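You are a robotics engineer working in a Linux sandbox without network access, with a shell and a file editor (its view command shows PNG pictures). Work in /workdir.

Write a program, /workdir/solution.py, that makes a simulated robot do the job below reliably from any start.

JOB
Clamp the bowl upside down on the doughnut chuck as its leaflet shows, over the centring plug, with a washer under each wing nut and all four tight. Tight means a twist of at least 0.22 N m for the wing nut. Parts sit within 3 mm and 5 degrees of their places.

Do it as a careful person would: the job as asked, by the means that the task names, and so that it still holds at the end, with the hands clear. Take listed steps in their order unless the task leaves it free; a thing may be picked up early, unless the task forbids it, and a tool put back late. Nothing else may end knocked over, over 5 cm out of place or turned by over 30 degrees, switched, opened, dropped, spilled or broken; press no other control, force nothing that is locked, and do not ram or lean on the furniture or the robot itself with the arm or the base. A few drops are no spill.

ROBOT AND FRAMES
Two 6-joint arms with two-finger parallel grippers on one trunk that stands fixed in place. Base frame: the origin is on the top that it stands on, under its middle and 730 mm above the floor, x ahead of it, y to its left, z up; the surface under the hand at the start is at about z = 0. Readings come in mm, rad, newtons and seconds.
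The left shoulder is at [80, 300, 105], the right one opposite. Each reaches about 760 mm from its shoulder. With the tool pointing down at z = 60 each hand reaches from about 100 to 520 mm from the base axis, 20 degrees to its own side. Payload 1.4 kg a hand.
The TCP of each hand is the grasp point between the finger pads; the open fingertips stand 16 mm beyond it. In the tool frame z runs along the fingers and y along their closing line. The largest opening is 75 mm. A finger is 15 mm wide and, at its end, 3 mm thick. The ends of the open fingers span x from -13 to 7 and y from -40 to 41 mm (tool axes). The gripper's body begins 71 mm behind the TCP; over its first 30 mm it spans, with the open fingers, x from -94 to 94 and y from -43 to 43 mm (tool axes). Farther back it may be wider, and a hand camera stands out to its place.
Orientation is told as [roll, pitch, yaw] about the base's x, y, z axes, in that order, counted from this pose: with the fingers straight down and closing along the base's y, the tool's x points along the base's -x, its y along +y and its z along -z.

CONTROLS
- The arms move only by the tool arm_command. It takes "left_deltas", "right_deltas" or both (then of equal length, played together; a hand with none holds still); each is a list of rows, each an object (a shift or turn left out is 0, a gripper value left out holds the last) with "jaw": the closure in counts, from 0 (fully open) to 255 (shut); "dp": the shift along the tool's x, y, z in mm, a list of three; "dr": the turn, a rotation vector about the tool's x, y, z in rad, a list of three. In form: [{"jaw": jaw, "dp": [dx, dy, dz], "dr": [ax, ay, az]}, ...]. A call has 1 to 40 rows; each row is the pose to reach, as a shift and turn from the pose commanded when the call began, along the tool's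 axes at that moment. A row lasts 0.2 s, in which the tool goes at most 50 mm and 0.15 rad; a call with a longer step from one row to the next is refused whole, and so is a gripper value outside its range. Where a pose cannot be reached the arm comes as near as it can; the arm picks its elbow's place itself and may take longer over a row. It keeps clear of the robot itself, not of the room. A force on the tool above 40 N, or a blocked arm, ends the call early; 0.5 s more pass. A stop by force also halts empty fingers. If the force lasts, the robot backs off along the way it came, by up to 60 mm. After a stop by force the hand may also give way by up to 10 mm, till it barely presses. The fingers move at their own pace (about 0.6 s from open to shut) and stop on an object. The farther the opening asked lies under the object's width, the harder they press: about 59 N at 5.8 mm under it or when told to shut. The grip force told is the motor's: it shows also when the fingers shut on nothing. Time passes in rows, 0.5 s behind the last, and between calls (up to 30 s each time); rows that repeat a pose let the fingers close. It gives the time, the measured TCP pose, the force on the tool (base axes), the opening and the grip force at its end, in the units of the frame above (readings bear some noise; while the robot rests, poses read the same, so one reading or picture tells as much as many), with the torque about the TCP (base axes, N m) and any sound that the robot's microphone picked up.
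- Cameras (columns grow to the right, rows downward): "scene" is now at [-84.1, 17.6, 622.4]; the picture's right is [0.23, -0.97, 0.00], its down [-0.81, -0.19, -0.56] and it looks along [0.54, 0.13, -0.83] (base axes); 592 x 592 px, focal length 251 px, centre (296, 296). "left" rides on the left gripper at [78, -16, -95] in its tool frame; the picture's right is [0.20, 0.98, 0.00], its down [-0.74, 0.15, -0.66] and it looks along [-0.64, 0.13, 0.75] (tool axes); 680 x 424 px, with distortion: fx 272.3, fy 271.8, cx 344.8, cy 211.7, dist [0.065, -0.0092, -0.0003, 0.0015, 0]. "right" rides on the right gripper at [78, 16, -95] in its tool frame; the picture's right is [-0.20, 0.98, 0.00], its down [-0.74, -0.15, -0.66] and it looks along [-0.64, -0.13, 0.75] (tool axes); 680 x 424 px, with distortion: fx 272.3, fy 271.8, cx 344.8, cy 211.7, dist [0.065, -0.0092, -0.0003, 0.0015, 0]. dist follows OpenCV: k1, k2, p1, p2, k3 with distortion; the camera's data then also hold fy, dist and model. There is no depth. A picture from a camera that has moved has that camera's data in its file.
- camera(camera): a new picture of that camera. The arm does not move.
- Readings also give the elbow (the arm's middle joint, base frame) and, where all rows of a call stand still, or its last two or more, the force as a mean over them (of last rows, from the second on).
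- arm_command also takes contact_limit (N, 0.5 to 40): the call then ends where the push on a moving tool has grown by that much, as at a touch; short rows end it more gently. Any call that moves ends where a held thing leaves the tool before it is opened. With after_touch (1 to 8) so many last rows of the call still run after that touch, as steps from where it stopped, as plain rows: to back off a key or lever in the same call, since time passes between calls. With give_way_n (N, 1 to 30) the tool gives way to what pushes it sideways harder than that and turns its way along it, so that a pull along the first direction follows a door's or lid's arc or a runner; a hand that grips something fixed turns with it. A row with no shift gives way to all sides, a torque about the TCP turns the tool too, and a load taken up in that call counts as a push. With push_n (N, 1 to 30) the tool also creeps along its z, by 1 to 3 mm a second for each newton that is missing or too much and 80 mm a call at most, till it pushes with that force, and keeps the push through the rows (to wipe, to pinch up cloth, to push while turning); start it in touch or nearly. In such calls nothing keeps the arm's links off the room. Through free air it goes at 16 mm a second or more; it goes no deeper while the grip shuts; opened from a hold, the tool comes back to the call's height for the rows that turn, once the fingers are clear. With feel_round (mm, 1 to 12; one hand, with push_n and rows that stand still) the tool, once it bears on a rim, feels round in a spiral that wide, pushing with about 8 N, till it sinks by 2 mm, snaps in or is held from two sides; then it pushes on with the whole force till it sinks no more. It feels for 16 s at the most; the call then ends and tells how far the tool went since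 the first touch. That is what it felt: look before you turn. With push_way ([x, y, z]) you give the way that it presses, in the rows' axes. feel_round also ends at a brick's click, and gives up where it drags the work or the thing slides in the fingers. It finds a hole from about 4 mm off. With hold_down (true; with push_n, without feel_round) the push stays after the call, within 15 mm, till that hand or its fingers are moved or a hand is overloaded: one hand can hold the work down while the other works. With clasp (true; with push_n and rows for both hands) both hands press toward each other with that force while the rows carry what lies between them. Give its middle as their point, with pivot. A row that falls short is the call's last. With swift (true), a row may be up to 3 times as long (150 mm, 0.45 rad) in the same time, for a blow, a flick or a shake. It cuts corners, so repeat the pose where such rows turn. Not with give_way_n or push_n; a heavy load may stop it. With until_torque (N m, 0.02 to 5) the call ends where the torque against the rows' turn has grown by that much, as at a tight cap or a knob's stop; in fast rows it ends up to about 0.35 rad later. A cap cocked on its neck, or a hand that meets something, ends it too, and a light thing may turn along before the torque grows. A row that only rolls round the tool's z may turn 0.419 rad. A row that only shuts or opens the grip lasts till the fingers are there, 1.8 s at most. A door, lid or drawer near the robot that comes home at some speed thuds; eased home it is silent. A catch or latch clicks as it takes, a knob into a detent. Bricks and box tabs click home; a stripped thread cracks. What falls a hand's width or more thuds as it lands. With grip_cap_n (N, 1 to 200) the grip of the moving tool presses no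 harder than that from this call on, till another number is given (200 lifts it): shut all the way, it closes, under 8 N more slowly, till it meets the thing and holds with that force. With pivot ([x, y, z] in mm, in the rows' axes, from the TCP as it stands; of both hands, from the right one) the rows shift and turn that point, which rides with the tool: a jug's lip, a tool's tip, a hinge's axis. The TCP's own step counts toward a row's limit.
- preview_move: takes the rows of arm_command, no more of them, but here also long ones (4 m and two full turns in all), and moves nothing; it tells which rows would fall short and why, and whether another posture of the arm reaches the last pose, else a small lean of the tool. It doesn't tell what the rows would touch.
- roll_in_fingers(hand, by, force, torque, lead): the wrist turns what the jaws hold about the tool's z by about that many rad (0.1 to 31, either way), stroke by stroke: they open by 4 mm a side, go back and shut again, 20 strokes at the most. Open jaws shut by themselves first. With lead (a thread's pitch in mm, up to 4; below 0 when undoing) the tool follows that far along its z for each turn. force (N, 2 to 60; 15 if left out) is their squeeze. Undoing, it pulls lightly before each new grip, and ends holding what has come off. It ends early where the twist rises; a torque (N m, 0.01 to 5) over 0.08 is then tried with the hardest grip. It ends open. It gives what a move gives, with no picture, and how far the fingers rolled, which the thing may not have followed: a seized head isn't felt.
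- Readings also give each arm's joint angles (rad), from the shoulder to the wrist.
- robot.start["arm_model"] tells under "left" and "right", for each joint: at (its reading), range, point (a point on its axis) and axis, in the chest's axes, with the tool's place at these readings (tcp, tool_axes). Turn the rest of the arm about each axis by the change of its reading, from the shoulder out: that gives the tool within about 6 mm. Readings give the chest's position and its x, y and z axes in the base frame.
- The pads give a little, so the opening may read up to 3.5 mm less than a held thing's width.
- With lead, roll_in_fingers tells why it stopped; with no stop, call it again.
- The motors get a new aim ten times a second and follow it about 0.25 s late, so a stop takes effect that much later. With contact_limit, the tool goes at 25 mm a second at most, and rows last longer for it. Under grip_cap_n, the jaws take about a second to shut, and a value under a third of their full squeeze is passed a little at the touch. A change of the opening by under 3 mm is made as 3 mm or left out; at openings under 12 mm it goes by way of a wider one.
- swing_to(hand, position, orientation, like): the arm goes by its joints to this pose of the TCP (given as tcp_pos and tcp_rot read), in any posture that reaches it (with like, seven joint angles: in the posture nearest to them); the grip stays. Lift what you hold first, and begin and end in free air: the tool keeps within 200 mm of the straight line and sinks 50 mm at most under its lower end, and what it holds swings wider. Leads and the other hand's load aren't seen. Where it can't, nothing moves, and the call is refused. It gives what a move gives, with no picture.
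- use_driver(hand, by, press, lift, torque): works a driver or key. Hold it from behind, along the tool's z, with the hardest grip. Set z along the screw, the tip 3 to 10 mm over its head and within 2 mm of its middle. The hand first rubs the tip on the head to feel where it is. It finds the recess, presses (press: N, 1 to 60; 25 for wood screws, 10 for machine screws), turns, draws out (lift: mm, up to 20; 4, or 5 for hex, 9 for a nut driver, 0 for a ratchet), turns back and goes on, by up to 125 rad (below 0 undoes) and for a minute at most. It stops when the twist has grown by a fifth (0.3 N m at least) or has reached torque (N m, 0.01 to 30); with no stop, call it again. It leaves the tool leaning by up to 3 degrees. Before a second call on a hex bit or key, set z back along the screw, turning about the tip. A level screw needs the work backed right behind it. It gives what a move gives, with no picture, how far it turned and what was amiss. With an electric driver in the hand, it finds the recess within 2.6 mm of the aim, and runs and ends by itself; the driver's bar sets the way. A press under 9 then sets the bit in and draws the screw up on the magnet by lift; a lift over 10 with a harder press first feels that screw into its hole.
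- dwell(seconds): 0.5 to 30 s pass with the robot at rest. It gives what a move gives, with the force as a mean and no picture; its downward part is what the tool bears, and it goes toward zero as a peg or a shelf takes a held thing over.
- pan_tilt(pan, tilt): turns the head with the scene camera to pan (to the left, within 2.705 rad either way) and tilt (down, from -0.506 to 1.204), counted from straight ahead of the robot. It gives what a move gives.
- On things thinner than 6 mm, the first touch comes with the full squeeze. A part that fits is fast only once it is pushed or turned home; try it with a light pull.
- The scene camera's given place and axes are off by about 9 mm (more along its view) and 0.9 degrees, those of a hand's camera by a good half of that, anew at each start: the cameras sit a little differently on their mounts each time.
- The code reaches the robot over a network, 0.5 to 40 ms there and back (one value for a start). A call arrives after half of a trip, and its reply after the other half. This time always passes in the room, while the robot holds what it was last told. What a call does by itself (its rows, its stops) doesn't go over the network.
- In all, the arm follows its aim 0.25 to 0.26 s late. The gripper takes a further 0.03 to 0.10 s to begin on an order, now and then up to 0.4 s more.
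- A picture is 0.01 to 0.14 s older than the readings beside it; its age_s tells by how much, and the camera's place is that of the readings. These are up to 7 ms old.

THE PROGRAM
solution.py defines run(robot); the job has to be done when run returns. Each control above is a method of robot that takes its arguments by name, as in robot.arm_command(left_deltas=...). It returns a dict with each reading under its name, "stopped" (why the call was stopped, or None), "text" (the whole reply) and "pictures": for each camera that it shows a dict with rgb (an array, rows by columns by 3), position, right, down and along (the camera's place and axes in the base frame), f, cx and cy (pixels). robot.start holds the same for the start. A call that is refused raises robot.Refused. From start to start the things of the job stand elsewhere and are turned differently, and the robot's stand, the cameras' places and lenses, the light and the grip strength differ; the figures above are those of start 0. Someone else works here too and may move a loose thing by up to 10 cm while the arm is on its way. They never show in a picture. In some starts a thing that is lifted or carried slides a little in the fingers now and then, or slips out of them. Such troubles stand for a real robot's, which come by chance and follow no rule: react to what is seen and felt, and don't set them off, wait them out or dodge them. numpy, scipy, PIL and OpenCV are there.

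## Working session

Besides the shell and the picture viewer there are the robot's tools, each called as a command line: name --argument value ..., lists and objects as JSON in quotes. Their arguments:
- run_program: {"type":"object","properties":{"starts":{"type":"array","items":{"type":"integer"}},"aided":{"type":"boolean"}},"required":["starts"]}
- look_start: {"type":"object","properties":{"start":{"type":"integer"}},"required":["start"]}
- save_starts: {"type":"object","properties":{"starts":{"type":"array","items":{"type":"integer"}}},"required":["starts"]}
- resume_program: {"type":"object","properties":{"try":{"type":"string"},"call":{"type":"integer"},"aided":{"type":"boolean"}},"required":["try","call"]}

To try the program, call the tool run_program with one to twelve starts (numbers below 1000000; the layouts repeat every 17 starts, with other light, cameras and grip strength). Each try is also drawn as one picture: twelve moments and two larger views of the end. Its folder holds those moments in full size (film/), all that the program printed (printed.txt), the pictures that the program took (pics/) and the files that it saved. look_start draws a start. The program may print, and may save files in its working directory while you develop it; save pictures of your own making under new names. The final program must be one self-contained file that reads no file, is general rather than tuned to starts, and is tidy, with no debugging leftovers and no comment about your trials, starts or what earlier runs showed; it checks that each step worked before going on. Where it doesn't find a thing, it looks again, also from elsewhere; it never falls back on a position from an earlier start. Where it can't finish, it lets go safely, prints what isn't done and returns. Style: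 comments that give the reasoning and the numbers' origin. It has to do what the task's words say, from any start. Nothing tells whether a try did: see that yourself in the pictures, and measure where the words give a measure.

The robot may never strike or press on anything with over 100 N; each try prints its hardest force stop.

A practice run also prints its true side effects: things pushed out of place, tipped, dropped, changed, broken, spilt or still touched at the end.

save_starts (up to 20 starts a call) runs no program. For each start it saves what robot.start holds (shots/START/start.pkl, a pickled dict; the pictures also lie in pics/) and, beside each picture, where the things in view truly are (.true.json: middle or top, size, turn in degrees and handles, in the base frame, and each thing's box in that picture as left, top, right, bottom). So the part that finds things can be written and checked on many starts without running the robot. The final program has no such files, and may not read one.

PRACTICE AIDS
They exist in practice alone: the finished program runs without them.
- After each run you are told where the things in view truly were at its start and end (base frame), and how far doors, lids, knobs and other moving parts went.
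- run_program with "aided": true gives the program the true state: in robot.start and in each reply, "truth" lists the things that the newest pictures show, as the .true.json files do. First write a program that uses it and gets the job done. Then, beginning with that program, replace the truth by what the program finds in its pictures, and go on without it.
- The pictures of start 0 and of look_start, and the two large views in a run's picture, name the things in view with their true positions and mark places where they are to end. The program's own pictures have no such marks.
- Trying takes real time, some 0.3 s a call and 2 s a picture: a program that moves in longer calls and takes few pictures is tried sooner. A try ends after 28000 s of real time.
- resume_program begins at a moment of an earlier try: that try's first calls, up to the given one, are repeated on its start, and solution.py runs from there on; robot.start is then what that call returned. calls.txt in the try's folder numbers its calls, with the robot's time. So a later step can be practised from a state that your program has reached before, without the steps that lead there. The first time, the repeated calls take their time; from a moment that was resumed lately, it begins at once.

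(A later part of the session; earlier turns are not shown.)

```bash
cd /workdir; cat src/d_arm.py src/e_parts.py
```

```text
# ---------------------------------------------------------------- the arms

# The servos act like springs (N m per rad: torque read over distance from the command), and a
# joint comes to rest about DRAG short of its command, and by DRAG_PER_LOAD more for each N m that it bears.
STIFFNESS = np.array([80.0, 80, 80, 10, 10, 10])
DRAG = np.array([3.2, 2.3, 2.5, 5, 6, 6]) * 1e-3
DRAG_PER_LOAD = np.array([0, 1, 1, 2.5, 0, 0]) * 1e-3
OPEN = 75.0
DOWNWARD = np.diag([-1.0, 1, -1])  # the tool's axes from which its orientation is counted

# What is fitted anew for each arm: joint offsets, sag per N m of weight, the first joint's backlash,
# the seat of the arm and that of its camera. Guesses and spreads are those of calibrations by camera.
OFFSETS, SAG, SLACK, SEAT, MOUNT = slice(0, 6), slice(6, 10), 10, slice(11, 17), slice(17, 23)
ARM_GUESS = np.r_[0, 0.007, 0, 0, 0, 0, 5e-4, 6e-4, 0.009, 0.016, -0.002, 0, 0, 0, 0, -0.0145, 0, np.zeros(6)]
ARM_SPREAD = np.r_[0.008, 0.008, 0.01, 0.04, 0.03, 0.045, 4e-4, 4e-4, 0.004, 0.004, 0.001,
                   3, 3, 3, 0.005, 0.006, 1e-5, 4, 3.5, 6, 0.007, 0.007, 0.007]
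# The hand is read within millimetres even where the wrist is degrees off, so the seat makes up for
# what the wrist's offsets do to the TCP in a common posture.
WRIST_LEVERS = jacobian("left", np.array([0, 0.44, 1.33, 1.37, 0, 0]))[:3] * [0, 0, 0, 1, 1, 1]


def joint_errors(side, errors, q, slack):
    """True joint angles less the read ones."""
    out = errors[..., OFFSETS] + np.zeros(np.shape(q))
    out[..., 1:5] += errors[..., SAG] * weight_torque(side, q)[..., 1:5]
    out[..., 0] += errors[..., SLACK] * slack
    return out


def seat(side, errors):
    step = errors[..., SEAT].copy()
    step[..., :3] -= errors[..., OFFSETS] @ WRIST_LEVERS.T
    return SHOULDER[side] @ nudge(step) @ inv(SHOULDER[side])


def true_tool(side, errors, q, slack):
    return seat(side, errors) @ forward(side, q + joint_errors(side, errors, q, slack))


class Arm:
    """One arm: its readings, its fitted errors, and moves in true coordinates."""

    def __init__(self, robot, side):
        self.robot, self.side, self.other = robot, side, None
        self.errors = ARM_GUESS.copy()
        self.slack = 0.0          # which side of its backlash the first joint lies on, -1 to 1
        self.opening = OPEN       # as last asked for
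        self.held = None          # the kind of thing in the fingers ...
        self.hold = None          # ... its pose in the tool's frame ...
        self.held_width = 0.0     # ... and what the fingers read on it
        self.unlucky = []         # postures in which the present step has met a setback
        self.read(robot.start)
        self.aim = self.q.copy()  # the posture last commanded
        self.mount = inv(forward(side, self.q)) @ camera_pose(robot.start["pictures"][side])

    def read(self, reply):
        """Take in a reply. Angles read in steps of 0.1 degree, the TCP finer, so they are merged."""
        side = self.side
        a = np.array(reply[side + "_joint angles"], float)
        mirror = -1 if side == "left" else 1
        q = np.array([mirror * a[0], a[1], a[3], a[4], mirror * (a[5] - np.pi / 2), mirror * a[6]])
        told = shift(*reply[side + "_tcp_pos"])
        told[:3, :3] = Rotation.from_euler("xyz", reply[side + "_tcp_rot"]).as_matrix() @ DOWNWARD
        weight = 1 / np.repeat([0.1, 6e-4], 3)
        J = jacobian(side, q) * weight[:, None]
        self.q = q + np.linalg.solve(J.T @ J + np.eye(6) / 8e-4 ** 2, J.T @ (gap(forward(side, q), told) * weight))
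        self.width = reply[side + "_gripper_width"]
        self.squeeze = reply[side + "_finger_force"]
        self.twist = reply[side + "_moment"][Z]

    @property
    def pose(self):
        return true_tool(self.side, self.errors, self.q, self.slack)

    def posture(self, T):
        """The readings at which the tool is truly at T."""
        q = inverse(self.side, inv(seat(self.side, self.errors)) @ T)
        return q - joint_errors(self.side, self.errors, q, 0)

    def links(self, q):
        return seat(self.side, self.errors) @ frames(self.side, q + joint_errors(self.side, self.errors, q, 0))

    def drag(self, q):
        return DRAG + DRAG_PER_LOAD * np.abs(weight_torque(self.side, q))

    def strain(self, q, force=(0, 0, 0), point=(0, 0, 0), torque=(0, 0, 0)):
        """How far the command must lead to carry the load and to exert a force and torque."""
        need = jacobian(self.side, q, point).T @ np.r_[np.multiply(force, 1e-3), torque]
        if self.held is not None:
            need += jacobian(self.side, q, place(self.hold))[Z] * 9.81e-3 * GRIPS[self.held].mass
        return need / STIFFNESS

    def exerted(self, point=(0, 0, 0)):
        """Force at a point of the tool, and torque about the upright, that explain the joints' lag."""
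        lag, drag = self.aim - self.q - self.strain(self.q), self.drag(self.q)
        J = jacobian(self.side, self.q, point)[[0, 1, 2, 5]].T * [1e-3, 1e-3, 1e-3, 1]
        return np.linalg.lstsq(J / (STIFFNESS * drag)[:, None], lag / drag, rcond=None)[0]

    def play(self, postures, opening=None, pace=1.0, **options):
        """Command postures one after the other, in as many rows and calls as the limits ask for."""
        rows, at = [], self.aim
        for q in np.clip(postures, LOWEST + 0.005, HIGHEST - 0.005):
            for count in itertools.count(1):
                way = np.linspace(at, q, count + 1)
                T = forward(self.side, way)
                steps = np.linalg.norm(step_of(inv(T[:-1]) @ T[1:]).reshape(-1, 2, 3), axis=2)
                if (steps < np.multiply(pace, (46, 0.14))).all():
                    break
            rows.extend(way[1:])
            at = q
        for first in range(0, len(rows), 40):
            part = np.array(rows[first:first + 40])
            steps = step_of(inv(forward(self.side, self.aim)) @ forward(self.side, part))
            deltas = [{"dp": s[:3].tolist(), "dr": s[3:].tolist()} for s in steps]
            if opening is not None:
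                deltas[0]["jaw"] = int(round(255 * (1 - opening / OPEN)))
                self.opening = opening
            before = self.q
            reply = self.robot.arm_command(**{self.side + "_deltas": deltas}, **options)
            self.read(reply)
            self.aim = part[-1]
            trail = self.q[0] - np.r_[before[0], part[:, 0]]
            far = trail[np.abs(trail) > 0.015]
            self.slack = np.sign(far[-1]) if far.size else np.clip(self.slack + trail[0] / 0.002, -1, 1)
            short = "out of reach" in reply["text"]
            if reply["stopped"]:
                # A stop sets the command of both arms to where they are.
                self.other.read(reply)
                self.aim, self.other.aim = self.q.copy(), self.other.q.copy()
            elif short:
                short = np.linalg.norm(place(forward(self.side, self.aim) - forward(self.side, self.q))) > 20
                self.rest()
            if reply["stopped"] or short:
                raise Setback(f"the {self.side} arm stopped short ({reply['stopped'] or 'out of reach'})")

    def rest(self):
        """Command the posture that the arm has. Rows count from the last command, so that must be known."""
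        T, q, mirror = forward(self.side, self.q), self.q, -1 if self.side == "left" else 1
        self.aim = q.copy()
        with contextlib.suppress(self.robot.Refused):
            self.read(self.robot.swing_to(
                hand=self.side, position=place(T).tolist(),
                orientation=Rotation.from_matrix(T[:3, :3] @ DOWNWARD).as_euler("xyz").tolist(),
                like=[mirror * q[0], q[1], 0, q[2], q[3], mirror * q[4] + np.pi / 2, mirror * q[5]]))

    def follow(self, postures, force=(0, 0, 0), point=(0, 0, 0), **options):
        """Go through postures, leading each joint by its drag, its load and a force (or one for each posture)."""
        postures = np.atleast_2d(postures)
        if np.isnan(postures).any():
            raise Setback(f"out of the {self.side} arm's reach")
        aims, at = [], self.q
        for q, push in zip(postures, np.broadcast_to(force, (len(postures), 3))):
            aims.append(q + self.drag(q) * np.clip((q - at) / 0.004, -1, 1) + self.strain(q, push, point))
            at = q
        self.play(aims, **options)

    def glide(self, T, stride=10.0, **options):
        """Go straight to T, so many mm a row."""
        step = step_of(inv(self.pose) @ T)
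        count = int(max(np.linalg.norm(step[:3]) / stride, np.linalg.norm(step[3:]) / 0.12)) + 1
        self.follow(self.posture(between(self.pose, T, count)), **options)

    def settle(self, T, point=(0, 0, 0), within=0.6, height=1.2, angle=0.015, tries=12):
        """Bring a point of the tool to its place in T, in free air. Returns the miss in mm.

        The joints stick and then slip by about 5 mrad, so small corrections cannot be shared out
        among all six. Each try moves only the set of joints that promises the smallest miss.
        """
        weight = 1 / np.array([within, within, height, angle, angle, angle])
        extra = np.zeros(6)
        for attempt in range(tries + 1):
            q = self.q
            miss = gap(self.pose @ shift(*point), T @ shift(*point)) * weight
            if attempt == tries or (np.linalg.norm(miss[:3]) < 1 and np.linalg.norm(miss[3:]) < 1.5):
                return np.linalg.norm(miss[:2]) * within
            J, options = jacobian(self.side, q, point) * weight[:, None], []
            for chosen in list(itertools.product((False, True), repeat=6))[1:]:
                move = np.linalg.lstsq(J * chosen, miss, rcond=None)[0]
                move = np.sign(move) * np.maximum(np.abs(move), 0.0035) * chosen
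                options.append((np.sum((miss - J @ move) ** 2) + np.sum((0.0015 * J * chosen) ** 2), move))
            move = min(options, key=lambda o: o[0])[1]
            extra = np.where(move * extra > 0, extra, 0)
            self.play([q + move + 0.8 * self.drag(q) * np.sign(move) + extra + self.strain(q)])
            extra = np.where(np.abs(self.q - q) > 0.002, 0, extra + 0.002 * np.sign(move))

    def shut(self, force):
        """Close on what is between the fingers; a capped grip takes about a second."""
        self.play([self.aim] * 6, opening=0, grip_cap_n=force)
        return self.width

    def open(self, opening):
        """Open the fingers; a wrist that is wound up is eased first, or it would spring."""
        self.held = None
        if np.abs(self.aim - self.q).max() > 0.03:
            self.play([self.q])
        self.play([self.aim] * 2, opening=opening)


# ---------------------------------------------------------------- the things of the job

FLAT = (0.3, 0.004)  # spread of height and tilt for what lies flat on the top


class Kind:
    """What a thing looks like and how much room it takes, in its own frame (z up from its foot)."""

    def __init__(self, name, shape, solids=(), turns=0, rests=(np.eye(4),), give=FLAT, tint=None):
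        self.name, self.shape, self.solids = name, shape, solids
        self.turns = turns  # how often it looks the same in a full turn; 0 for a round thing
        self.rests = rests  # the poses in which it is found ...
        self.give = give    # ... and their spread in height and tilt
        self.tint = tint    # weights of L, a and b, and the least that it differs from the bench by them
        self.small = shape.radius < 30

    def spread(self, across, turn):
        """Of a pose at rest whose place and heading are known that well."""
        return np.array([across, across, self.give[0], self.give[1], self.give[1], turn if self.turns else 1e-3])

    def headings(self, step):
        """Turns about the upright that give each look once, so many rad apart."""
        return rot(Z, np.arange(0, 2 * np.pi / self.turns - 1e-6, step) if self.turns else np.zeros(1))


WOOD, METAL = ((0, 0, 1), 12), ((0, -1, 0), -8)  # yellower than the bench; hardly redder
# All measures were taken from pictures of the hand cameras.
CHUCK_TOP, STUD_TOP, RING_SEAT, RING_THICKNESS, WASHER_THICKNESS = 48.0, 104.5, 80.0, 12.0, 2.0
STUDS = [(80 * np.cos(a), 80 * np.sin(a), 0) for a in np.arange(45, 360, 90) * DEG]  # in order round the chuck
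PEGS = [(x, -24, 0) for x in (-84, -28, 28, 84)]
PEG_SHOULDER = 18.0
WING = [(7.6, 1.5), (12, 3.1), (16.8, 8.1), (18.4, 11.5), (19.4, 15.1), (17.9, 18.6), (14.1, 19.6), (10, 16.6), (6.4, 10)]
WING_TIP = 15.0  # height of the nut's widest place
PITCH = 1.25     # M8


CHUCK = Kind("chuck",
             Shape(rod(94.8, 30.3, CHUCK_TOP, 48), rod(4.6, CHUCK_TOP, 58.3, 12),
                   *[lathe([(0, CHUCK_TOP), (3.8, CHUCK_TOP), (3.8, STUD_TOP - 0.7), (3.1, STUD_TOP), (0, STUD_TOP)], 12, at)
                     for at in STUDS]),
             [drum(95, 0, CHUCK_TOP)] + [drum(4, 0, STUD_TOP, T=shift(*at)) for at in STUDS], turns=4, tint=WOOD)
PLUG = Kind("plug", Shape(lathe([(0, 0), (54.3, 0), (54.3, 3.5), (51.4, 8.5), (15.8, 6.5), (15.8, 23), (0, 23)], 36), crease=0.9),
            [drum(53.5, 0, 8), drum(15.5, 0, 25)], tint=((1, 0, 1), 15))
BOWL = Kind("bowl", Shape(lathe([(0, 0), (61.5, 0), (60.5, 10), (57.5, 20), (52.2, 29), (44.5, 37), (32.5, 43), (22.6, 44),
                                 (24.5, 56), (0, 56)], 36)),
            [drum(61.5, 0, 18), drum(56, 0, 29), drum(48, 0, 37), drum(38, 0, 43), drum(24.5, 0, 56)],
            tint=((0, 1, 0), 12))
# The ring's holes and its cork lining count only as lines on its top.
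RING = Kind("ring", Shape(lathe([(47, 0), (95, 0), (95, 12), (47, 12)], 48), lathe([(44.4, 4), (47, 4), (47, 12), (44, 12)], 32),
                          *[rod(4.5, 11, 12.02, 12, at) for at in STUDS]),
            [drum(95, 0, RING_THICKNESS, bore=44.5)], turns=4, rests=[shift(z=8)], give=(7, 0.09), tint=WOOD)
WASHER = Kind("washer", Shape(lathe([(4.5, 0), (12, 0), (12, 2), (4.5, 2)], 24)), [drum(12, 0, 2)], tint=METAL)
NUT = Kind("wing nut", Shape(lathe([(4.5, 0), (8, 0), (6.4, 10.2), (4.5, 10.2)], 16),
                             *[capped([[(way * x, way * y, z) for x, z in WING] for y in (1.3, -1.3)]) for way in (1, -1)], glossy=True),
           [drum(8, 0, 10), crate((-19.3, -1.3, 4), (19.3, 1.3, 19.5))], turns=2,
           rests=[shift(z=z) @ rot(X, tilt * DEG) @ shift(z=-10)  # lying, leaning on an edge, standing
                  for z, tilt in ((6.3, 96), (6.3, -96), (13, 122), (13, -122), (10, 0))],
           give=(3, 0.2), tint=METAL)
BOARD = Kind("peg board", Shape(brick((-110, -46, 0), (110, 46, 7)),
                                *[lathe([(0, 7), (5.3, 7), (5.3, 18), (3, 18), (3, 22), (0, 22)], 12, at) for at in PEGS]),
             [crate((-110, -46, 0), (110, 46, 7))] + [drum(5.3, 0, 22, T=shift(*at)) for at in PEGS], turns=1, tint=WOOD)
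REST = Kind("ring rest", Shape(brick((-85, -41, 0), (85, -29, 15)), brick((-85, 29, 0), (85, 41, 15)), brick((-6, -29, 0), (6, 29, 4))),
            [crate((-85, -41, 0), (85, 41, 16))], turns=2, tint=((-1, 0, 0), 3))
# The leaflet leans back from its lower edge, its print toward -y; every other panel gives the lines between them.
SHEET = shift(0, -96, 0) @ rot(X, 61 * DEG)
PRINT = [brick((-210, 0, -1), (210, 303, 0))] + [brick((x, y, 0), (x + 100, y + 132, 0.1))
                                                 for x, y in ((-200, 10), (-100, 142), (0, 10), (100, 142))]
LEAFLET = Kind("leaflet", Shape(*[(apply(SHEET, corners), faces) for corners, faces in PRINT]),
               [crate((-210, 0, -110), (210, 303, 0), SHEET)], turns=1)
# Sections of a finger: z, near and far edge along x, and the thickness at each.
FINGER = [(-62, 5.3, -65, 27, 8), (-51, 5.3, -54.3, 24.4, 7), (-10.8, 5.3, -28.6, 7.4, 4), (16.8, 5.3, -7.4, 2.4, 2.4)]


def finger_pair(width, grow=0.0, sections=FINGER):
    inner = width / 2 + 0.7 - grow
    one = np.array([[(far - grow, inner, z + grow), (near + grow, inner, z + grow), (near + grow, inner + a + 2 * grow, z + grow),
                     (far - grow, inner + b + 2 * grow, z + grow)] for z, near, far, a, b in sections])
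    return capped(one), capped(one[:, ::-1] * [1, -1, 1])


def fingers(width):
    return Kind("fingers", Shape(*finger_pair(width), crease=-1), turns=1)


PALM = brick((-94, -66, -100), (6, 66, -48))


def hand_shape(width):
    """All of the hand that stands in its camera's way, with half a millimetre for blur."""
    return Shape(*finger_pair(width, 0.5), PALM)


def pinch(leans, depth):
    """Tool poses that close along y on the origin, with the fingers' lowest corner so deep below it."""
    leans = np.asarray(leans) * DEG
    along = np.clip(leans / 0.5, -1, 1) * FINGER_EDGE  # the point of the fingers' end that lies under the origin
    lowest = (FINGER_EDGE - np.abs(along)) * np.abs(np.sin(leans))
    return shift(z=lowest - depth) @ pointing(0, leans) @ shift(-along, 0, -TIP)


class Grip:
    """How a kind is held. A family of grasps is (tool poses in the thing's frame, the width that the fingers read, cost)."""

    def __init__(self, families, spare, squeeze, mass):
        self.grasps = np.vstack([poses for poses, _, _ in families])
        self.widths, self.costs = np.vstack([np.tile(rest, (len(poses), 1)) for poses, *rest in families]).T
        self.openings, self.opening = self.widths + spare, self.widths[0] + spare
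        self.squeeze, self.mass = squeeze, mass


LEANS = np.arange(-27.5, 86, 7.5)
QUARTER = rot(Z, np.pi / 2)
SPAN, BOSS = 37.8, 13.0  # what the fingers read across a nut's wings and across its boss
FROM_ABOVE = shift(z=WING_TIP) @ QUARTER @ pinch(LEANS, 11)
GRIPS = {
    PLUG: Grip([(shift(z=18) @ pinch(LEANS, 7.5), 31, 0)], spare=21, squeeze=40, mass=0.06),   # by its knob
    BOWL: Grip([(shift(z=52) @ pinch(LEANS, 6.5), 47.5, 0)], spare=20, squeeze=45, mass=0.1),  # by its foot
    # By its wall, between two holes and either way round. Fingers that reached deeper would meet the bowl.
    RING: Grip([(rot(Z, a * DEG) @ shift(0, 69.7, 9) @ rot(Z, way) @ pinch(LEANS, 4.5), 49.8, 0)
                for a in (-22, -11, 0, 11, 22) for way in (0, np.pi)], spare=18, squeeze=55, mass=0.17),
    # By its rim: deep in the fingers where there is room below it, with the very tips on a bare top.
    WASHER: Grip([(shift(z=1) @ pinch(LEANS, depth), 22.9, cost) for depth, cost in ((5.5, 0), (1.5, 3))],
                 spare=13, squeeze=50, mass=0.006),
    # Standing or lying by the tips of its wings; lying also along its boss, to get it out of a corner.
    NUT: Grip([(FROM_ABOVE, SPAN, 0)]
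              + [(shift(z=WING_TIP) @ rot(X, tilt * DEG) @ QUARTER @ pinch(np.arange(-35, 46, 8), 5.5), SPAN, 0) for tilt in (96, -96)]
              + [(shift(z=6) @ rot(X, tilt * DEG) @ pinch((-35, -25, -10, 10, 30, 45), 5), BOSS, 2) for tilt in (90, -90)],
              spare=15, squeeze=25, mass=0.012)}
```

```bash
cd /workdir; cat src/f_bench.py src/k_plan.py src/l_hands.py
```

```text
# ---------------------------------------------------------------- the bench and the ways over it

PARKED = np.array([0, -0.6, 1.3, 1.3, 0, 0])  # upright over its own foot: it hides least and blocks nothing
TOP = crate((-2000, -2000, -100), (2000, 2000, 0))
FLOORS = {BOARD: 7.0, CHUCK: CHUCK_TOP, RING: RING_THICKNESS}  # level tops that something may fall on
HEAD_POST = [drum(55, 0, 75), crate((-160, -45, 0), (32, 45, 720))]
# An arm as boxes on its links: foot, upper arm, forearm, then motor, body, fingers and camera of the hand.
ARM_BOXES = [(0, (-45, -45, -105), (55, 45, 35)), (1, (-45, -45, 0), (45, 45, 310)), (2, (-100, -40, -40), (0, 40, 290)), (6, (-78, -36, -260), (-10, 36, -86)),
             (6, (-96, -62, -86), (8, 62, -48)), (6, (-60, -48, -48), (6, 48, 17)), (6, (0, -32, -122), (102, 32, -78))]


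class Thing:
    """A thing for as long as nothing moves it: its pose as fitted, and what was expected of that."""

    def __init__(self, kind, pose, spread):
        self.kind, self.pose, self.guess, self.spread = kind, pose, pose, np.array(spread, float)
        self.sights = []   # the directions from which a hand's camera has seen it
        self.misses = 0    # pictures in a row that should have shown it and did not
        self.done = False  # it is where the job wants it

    @property
    def middle(self):
        return apply(self.pose, [self.kind.shape.middle])[0]

    def obstacles(self):
        return [(to_local @ inv(self.pose), half, bore) for to_local, half, bore in self.kind.solids]


def parked(arm):
    return np.abs(arm.q - PARKED).max() < 0.15


def balls_of(kind, hold):
    """Balls in the tool's frame that fill a held thing."""
    radius = 3.0 if kind.small else 6.0
    cells = np.unique(np.round(kind.shape.corners / radius / 1.5), axis=0, return_index=True)[1]
    corners = kind.shape.corners[cells]
    inward = np.clip(kind.shape.middle - corners, -radius, radius)
    return np.c_[apply(hold, corners + inward * [0.5, 0.5, 1]), np.full(len(corners), radius)]


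class Bench:
    """Where things are thought to be, and moves that keep clear of them."""

    def __init__(self, robot):
        self.arms = {side: Arm(robot, side) for side in SHOULDER}
        self.arms["left"].other, self.arms["right"].other = self.arms["right"], self.arms["left"]
        self.things = []
        self.rng = np.random.default_rng(0)

    def all_of(self, kind):
        return [thing for thing in self.things if thing.kind is kind]

    def number(self, arm):
        return list(self.arms).index(arm.side)

    def walls(self):
        """The leaflet leans on the wall with one corner, and the chuck is fixed square to that wall."""
        if not (self.all_of(LEAFLET) and self.all_of(CHUCK)):
            return []
        leaflet, chuck = (level(self.all_of(kind)[0].pose) for kind in (LEAFLET, CHUCK))
        askew = np.clip(wrap(heading(chuck[:3, X]) - heading(leaflet[:3, X]), np.pi / 2), -0.25, 0.25)
        return [crate((-2000, 96 + 210 * abs(np.sin(askew)), 0), (2000, 1000, 2000), leaflet @ rot(Z, askew))]

    def floor_under(self, point):
        """The height of what a loose thing there would rest on."""
        tops = [0.0]
        for thing in self.things:
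            top = thing.pose[Z, 3] + FLOORS.get(thing.kind, np.inf)
            if top < point[Z] + 4 and distance_to(thing.obstacles()[:1], np.array([[*point[:2], top - 1]]))[0] < 0:
                tops.append(top)
        return max(tops)

    def obstacles(self, arm=None, but=None, top=True):
        """All that is in the way; for an arm, also the other one, which is parked while it works."""
        found = [TOP] * top + HEAD_POST + self.walls()
        if arm:
            found += [crate(low, high, arm.other.links(PARKED)[link]) for link, low, high in ARM_BOXES]
        return found + [o for thing in self.things if thing is not but for o in thing.obstacles()]

    def clearance(self, arm, q, opening, obstacles, load=None):
        centres, radii = arm_balls(arm.side, arm.links(q), opening, load)
        # The arm knows where its own foot is, so a third of the margin will do there.
        return np.minimum((distance_to(obstacles, centres) - radii).min(axis=-1), 3 * own_clearance(arm.side, q, opening))

    def travel(self, arm, goal, opening=None, margin=22.0):
        """Go to a posture by a free way. The other arm is parked first."""
        if goal is not PARKED:
            self.park(arm.other)
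        obstacles = self.obstacles(arm)
        load = None if arm.held is None else balls_of(arm.held, arm.hold)
        width = max(arm.width, opening or 0)
        ends = np.array([arm.q, goal])
        room = self.clearance(arm, ends, width, obstacles, load)

        def free(way):
            # An end may lie closer to something than the margin; the way then has to gain room from it.
            from_ends = np.linalg.norm(way[:, None] - ends, axis=2)
            needed = np.minimum(margin, (room - 1 + 40 * from_ends).min(axis=1))
            return self.clearance(arm, way, width, obstacles, load) > needed

        # Loose things may have been moved, so a long way leads over them: with the upper arm drawn back.
        corners = [arm.q, goal]
        tips = place(forward(arm.side, ends))
        if np.linalg.norm(tips[0] - tips[1]) > 90:
            high = np.clip(ends + np.outer(np.clip(170 - tips[:, Z], 0, 130) / 400, [0, -1, 0, 1, 0, 0]),
                           LOWEST + 0.06, HIGHEST - 0.06)
            corners[1:1] = high[free(high)]
        way = [arm.q] + [q for a, b in zip(corners, corners[1:]) for q in connect(a, b, free, self.rng)[1:]]
        arm.follow(way[1:], opening=opening, pace=1.0 if arm.held is None else 0.6)
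        # Near the stretched arm the controller settles on other joint angles, so it is the hand that is checked.
        if (np.abs(gap(*forward(arm.side, np.array([arm.q, goal])))) > np.repeat([20, 0.08], 3)).any():
            arm.rest()
            raise Setback(f"the {arm.side} arm has not arrived")

    def park(self, arm):
        if not parked(arm):
            self.travel(arm, PARKED, margin=30)

    def viewpoints(self, arm, target, distance, margin):
        """Postures from which the hand's camera has a free view of a point, with their lines of sight."""
        n, rng = 3000, self.rng
        # The fingers fill the picture's lower half, so the point has to show in the upper one.
        u, v = rng.uniform(-0.65, 0.65, n), rng.uniform(0.25, 0.5, n)
        ray = rot(Z, rng.uniform(-np.pi, np.pi, n)) @ rot(X, np.pi - rng.uniform(0, 60, n) * DEG)
        camera = (shift(*target) @ ray @ shift(z=-rng.uniform(*distance, n)) @ rot(Z, rng.uniform(-np.pi, np.pi, n))
                  @ rot(X, -v) @ rot(Y, -u))
        q = arm.posture(camera @ inv(arm.mount))
        good = np.flatnonzero((room_left(q) > 0.08) & (q[:, 1] > -0.9) & (q[:, 2] < 2.6))[:300]
        q, eye, sight, obstacles = q[good], place(camera[good]), ray[good, :3, Z], self.obstacles(arm)
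        line = np.linspace(eye, target - 65 * sight, 15)
        good = (self.clearance(arm, q, OPEN, obstacles) > margin) & (distance_to(obstacles, line).min(axis=0) > 0)
        return q[good], sight[good]


# ---------------------------------------------------------------- choosing hands and grasps

# A place to put a thing or to take it from: its poses there, how high the hand comes straight down,
# and the cost of each pose.
Stop = collections.namedtuple("Stop", "poses rise extra")
Leg = collections.namedtuple("Leg", "arm thing take grasp width opening put")  # put: None for the thing's own place
STRIDE = 15 * DEG
ROUND = rot(Z, -STRIDE * np.arange(24))  # clockwise from above, as a nut goes on
RISE = 40.0
RELAY = 2.5  # the cost of putting a thing down on the way; a lean of 30 degrees costs 0.5 at each end


def alike(kind):
    """The turns of a thing that change nothing."""
    return ROUND[::24 // kind.turns] if kind.turns else ROUND


def lowered(kind, poses, height=0.0):
    """Poses shifted so that the thing's lowest point is at that height."""
    return shift(z=height - apply(poses, kind.shape.corners)[..., Z].min(axis=-1)) @ poses


class Planner(Survey):
    """Finds the cheapest way to bring a thing to its place, if need be by putting it down and taking it anew."""

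    def costs(self, arm, tools, rise, opening, but=None):
        """The cost of coming straight down to each tool pose; infinite where it cannot be done."""
        cost = np.full(tools.shape[:-2], np.inf)
        lean = np.pi - tilt_of(tools)
        near = (lean < 88 * DEG) & (np.linalg.norm(place(tools) - place(SHOULDER[arm.side]), axis=-1) < 790)
        q = arm.posture(np.stack([tools[near], shift(z=rise) @ tools[near]]))
        room = room_left(q).min(axis=0)
        # A thing never lies in the fingers quite as planned, so there is some leeway once it is held.
        leeway = arm.held is not None
        near[near] = fine = room > 0.04 - 0.025 * leeway
        if fine.any():
            q, opening = q[0, fine], np.broadcast_to(opening, near.shape)[near]
            centres, radii = arm_balls(arm.side, arm.links(q), opening)
            # The fingertips may touch what they stand over; the bulkier a part, the farther it has to stay off.
            clear = distance_to(self.obstacles(arm, but), centres + 3.5 * UP) - 1.35 * radii
            bulk = clear[:, radii > 4].min(axis=1)
            own = own_clearance(arm.side, q, opening)
            # What went wrong in one posture is tried again in another, if there is one.
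            unlucky = sum(3 * np.exp(-np.sum((q - past) ** 2, axis=1) / 0.4 ** 2) for past in arm.unlucky)
            cost[near] = np.where(np.minimum(clear.min(axis=1), own) > -3 * leeway, 0.03 / room[fine] + 3 / (np.abs(bulk) + 2) + unlucky
                                  + 0.5 * np.maximum(10 - own, 0) + 0.5 * (lean[near] / 0.52) ** 2, np.inf)
        return cost

    def table(self, kind, stop, grasps=None, but=None):
        """Costs by arm, pose and grasp; of all the kind's grasps, unless others are given."""
        grip = GRIPS[kind]
        grasps, opening = (grip.grasps, grip.openings) if grasps is None else (grasps, grip.opening)
        tools = stop.poses[:, None] @ grasps
        return np.array([self.costs(arm, tools, stop.rise, opening, but) + np.reshape(stop.extra, (-1, 1))
                         for arm in self.arms.values()])

    def free_spots(self, kind, count):
        """Roomy spots on the bench. The top is convex, so it lies under all that is between the things and the robot's feet."""
        known = [place(thing.guess)[:2] for thing in self.calibration.spans if isinstance(thing, Thing) and thing.sights]
        bounds = ConvexHull(known + [place(T)[:2] for T in SHOULDER.values()]).equations
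        spots = np.array(list(itertools.product(range(130, 640, 20), range(-500, 501, 20), [0.0])))
        room = np.minimum.reduce([distance_to(self.obstacles(top=False), spots + 5 * UP),
                                  20 - (spots[:, :2] @ bounds[:, :2].T + bounds[:, 2]).max(axis=1) + kind.shape.radius,
                                  *[np.linalg.norm(spots - place(T) * [1, 1, 0], axis=1) - 130 for T in SHOULDER.values()]])
        merit, chosen = np.minimum(room - kind.shape.radius, 70) - 0.08 * np.abs(spots[:, Y]), []
        merit[room < kind.shape.radius + 10] = -np.inf
        while len(chosen) < count and merit.max() > -np.inf:
            chosen.append(spots[np.argmax(merit)])
            merit[np.linalg.norm(spots - chosen[-1], axis=1) < (70 if kind.small else 45)] = -np.inf
        return chosen

    def hubs(self, kind, count):
        """Ways to rest a thing on the bench, as pairs of stops: to put it there, and to take it again."""
        pairs = []
        for spot in self.free_spots(kind, count):
            for turn in kind.headings(2 * STRIDE):
                upright = shift(*spot) @ turn @ alike(kind)
                if kind is WASHER:  # the fingertips may stand out below it
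                    pairs.append([Stop(shift(z=4) @ upright, RISE, 0), Stop(upright, RISE, 0)])
                    continue
                if kind is not NUT:
                    pairs.append([Stop(upright, RISE, 0)] * 2)
                    continue
                # No hand can turn a nut by the 96 degrees from lying to standing without meeting the
                # bench, but a nut that is let go up to 24 degrees askew falls back on its foot.
                tilts = np.repeat([-24, -16, -8, 0, 8, 16, 24], 2) * DEG
                askew = lowered(NUT, np.tile(upright, (7, 1, 1)) @ rot(X, tilts))
                pairs.append([Stop(askew, RISE, 8 * tilts ** 2), Stop(upright, RISE, 0)])
                pairs += [[Stop(shift(*spot) @ turn @ rest @ alike(NUT), RISE, 0)] * 2 for rest in NUT.rests[:2]]
        return pairs

    def plan(self, things, goal_costs):
        """The first leg of the cheapest way for one of these things. goal_costs are by arm and grasp."""
        kind = things[0].kind
        grip, arms = GRIPS[kind], list(self.arms.values())
        # Pads that close on the flat ends of a lying nut's boss turn it square, so they may come askew.
        skews = (0, 20, -20) if kind is NUT else (0,)
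        turns = np.concatenate([alike(kind) @ shift(z=6) @ rot(Y, skew * DEG) @ shift(z=-6) for skew in skews])
        takes = np.array([self.table(kind, Stop(thing.pose @ turns, RISE, 0), but=thing) for thing in things])
        takes[:, :, len(alike(kind)):] += np.where(grip.widths == BOSS, 1, np.inf)
        for count in (0, 8, 40):
            hubs = self.hubs(kind, count)
            onward = goal_costs[None]
            if hubs:
                puts = [self.table(kind, put) for put, _ in hubs]
                down = np.array([table.min(axis=1) for table in puts])
                up = np.array([(table if put is take else self.table(kind, take)).min(axis=1)
                               for table, (put, take) in zip(puts, hubs)])
                for _ in range(3):
                    value = RELAY + (up + onward.min(axis=0) + grip.costs).min(axis=(1, 2))
                    onward = np.vstack([goal_costs[None], down + value[:, None, None]])
            total = takes + onward.min(axis=0)[:, None] + grip.costs
            which, a, turn, g = np.unravel_index(np.argmin(total), total.shape)
            if total.min() < (np.inf if count else 2 * RELAY):
                hub = np.argmin(onward[:, a, g]) - 1
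                put = None if hub < 0 else hubs[hub][0].poses[np.argmin(puts[hub][a, :, g])]
                return Leg(arms[a], things[which], turns[turn], grip.grasps[g], grip.widths[g], grip.openings[g], put)
        raise Setback(f"no way to bring the {kind.name} to its place")


# ---------------------------------------------------------------- taking and putting

class Hands(Planner):
    """Takes things up and puts them down, by what the hand's own camera shows just before."""

    def local(self, shot, thing):
        """A thing's pose as the arm will meet it: the arm's remaining error is the same for this picture."""
        return self.camera(shot) @ shot.fits[thing].pose if thing in shot.fits else thing.pose

    def approach(self, arm, tool, rise, opening=None):
        self.travel(arm, arm.posture(shift(z=rise) @ tool), opening)

    def rise(self, arm, height):
        """Straight up, and where the wrist runs out of travel, leaning."""
        q = arm.posture(between(arm.pose, shift(z=height) @ arm.pose, 4))
        q = q[np.isfinite(q).all(axis=1)]
        if len(q):
            arm.follow(q)

    def holding(self, arm):
        return arm.held is not None and abs(arm.width - arm.held_width) < 0.25 * arm.held_width

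    def check_hold(self, arm):
        if not self.holding(arm):
            raise Setback(f"the {arm.held.name} has slipped from the fingers")

    def pick(self, leg):
        arm, thing, kind = leg.arm, self.renew(leg.thing), leg.thing.kind
        for last in (False, True):
            self.approach(arm, thing.pose @ leg.take @ leg.grasp, RISE, leg.opening)
            shot = self.look(arm)
            if last or (thing in shot.fits and self.calibration.doubt(thing) < 1.5):
                break
            # It is gone, or dim from this side, or seen too flat. A look from above tells.
            if not self.check(thing, len(thing.sights) + 1):
                raise Setback(f"the {kind.name} is not where it was")
        pose = self.local(shot, thing) @ leg.take
        tool = pose @ leg.grasp
        tips = (0, 0, TIP)
        arm.glide(shift(z=12) @ tool)
        arm.settle(shift(z=12) @ tool, tips, within=1.0, tries=5)
        # Fingers that have to come that near the bench are set on it: the joints are soft enough for that.
        lowest = apply(tool, [(x, 0, TIP) for x in (-FINGER_EDGE, FINGER_EDGE)])[:, Z].min() - self.floor_under(thing.middle)
        arm.glide(shift(z=-lowest - 2) @ tool if lowest < 2 else tool, stride=4)
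        if lowest >= 2:
            arm.settle(tool, tips, within=1.5, height=0.9, angle=0.03, tries=3)
        arm.shut(GRIPS[kind].squeeze)
        self.things.remove(thing)
        # The pads centre the thing and square it; where it lies along them stays as it was.
        arm.held, arm.hold, arm.held_width = kind, inv(leg.grasp), arm.width
        arm.hold[[X, Z], 3] = (inv(arm.pose) @ pose)[[X, Z], 3]
        if abs(arm.width - leg.width) > 3.5:
            arm.open(leg.opening)
            self.rise(arm, RISE)
            self.make_sure(kind, pose)
            raise Setback(f"the fingers closed to {arm.held_width:.0f} mm on the {kind.name}")
        self.rise(arm, RISE)
        self.check_hold(arm)

    def make_sure(self, kind, pose):
        """Enter a thing that should be near a pose, and make sure of it."""
        thing = self.enter(kind, pose, kind.spread(3, 0.15) * [1, 1, 3, 3, 3, 1])
        return thing if self.check(thing) else None

    def look_in_hand(self, arm):
        """Take a picture, and find in it how the held thing lies in the fingers; it may have slid."""
        shot = self.look(arm)
        tool, hand = inv(shot.eye.on_tool(arm.errors)), shot.robot[0]
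        # It can swivel about the line between the pads, and slide along them.
        lever = np.eye(6)
        lever[:3, 3:] = np.cross(np.eye(3), place(arm.hold) - (0, 0, 10)).T
        root = turned(tool) @ lever * [1.2, 0.4, 1.2, 0.025, 0.05, 0.025]
        fits = [shot.view.locate(arm.held, [tool @ arm.hold], wide ** 2 * root @ root.T, [hand], self.rng, tries)
                for wide, tries in ((1, 2), (3, 6))]
        if None not in fits:
            fit = fits[1] if fits[1].support > fits[0].support + 0.06 else fits[0]
            if fit.support > 0.3:
                arm.hold = inv(tool) @ fit.pose
        return shot

    def let_go(self, arm, opening, rise=RISE):
        arm.open(opening)
        self.rise(arm, rise)

    def set_down(self, arm, pose):
        """Rest the held thing on the bench."""
        kind = arm.held
        self.approach(arm, pose @ inv(arm.hold), RISE)
        self.check_hold(arm)
        self.look_in_hand(arm)
        tool = pose @ inv(arm.hold)
        arm.glide(shift(z=6) @ tool)
        arm.glide(shift(z=-2) @ tool, stride=3)
        pose = arm.pose @ arm.hold
        self.let_go(arm, min(arm.width + 15, OPEN))
        # It settles in the nearest of its ways to rest.
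        rests = kind.rests[:2] + kind.rests[-1:] if kind is NUT else [np.eye(4)]
        rest = max(rests, key=lambda rest: rest[Z, :3] @ pose[Z, :3])
        pose = shift(*place(pose)[:2]) @ rot(Z, heading(pose[:3, X])) @ shift(*place(rest) * [-1, -1, 0]) @ rest
        thing = self.enter(kind, pose, (3, 3, 0.5, 0.03, 0.03, 0.15) if kind is NUT else kind.spread(3, 0.1))
        self.look(arm)
        self.check(thing, 2 if kind is NUT else 1)

    def set_aside(self, arm):
        """Put down a thing that lies badly in the fingers, as nearly upright as they can."""
        kind = arm.held
        tools = pointing(STRIDE * np.arange(24)[:, None], np.arange(-35, 66, 2.5) * DEG).reshape(-1, 4, 4)
        poses = lowered(kind, tools @ arm.hold)
        poses[:, :2, 3] = 0
        poses[:, Z, 3] += np.maximum(3 - apply(poses @ inv(arm.hold), FINGER_BALLS[:, :3])[..., Z].min(axis=1), 0)
        poses = np.concatenate([shift(*spot) @ poses for spot in self.free_spots(kind, 12)] or [poses[:0]])
        costs = self.costs(arm, poses @ inv(arm.hold), RISE, arm.width + 15) + (kind is not NUT) * 30 * tilt_of(poses)
        if np.isinf(costs).all():
            raise Setback(f"no room to put the {kind.name} down")
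        self.set_down(arm, poses[np.argmin(costs)])

    def fetch(self, kind, goal_costs):
        """Get a thing of this kind into the hand that can bring it to its place, and return that arm."""
        for _ in range(5):
            self.take_stock()
            leg = self.plan([thing for thing in self.all_of(kind) if not thing.done], goal_costs)
            self.pick(leg)
            if leg.put is None:
                return leg.arm
            self.set_down(leg.arm, leg.put)
        raise Setback(f"the {kind.name} does not come to rest as it should")
```

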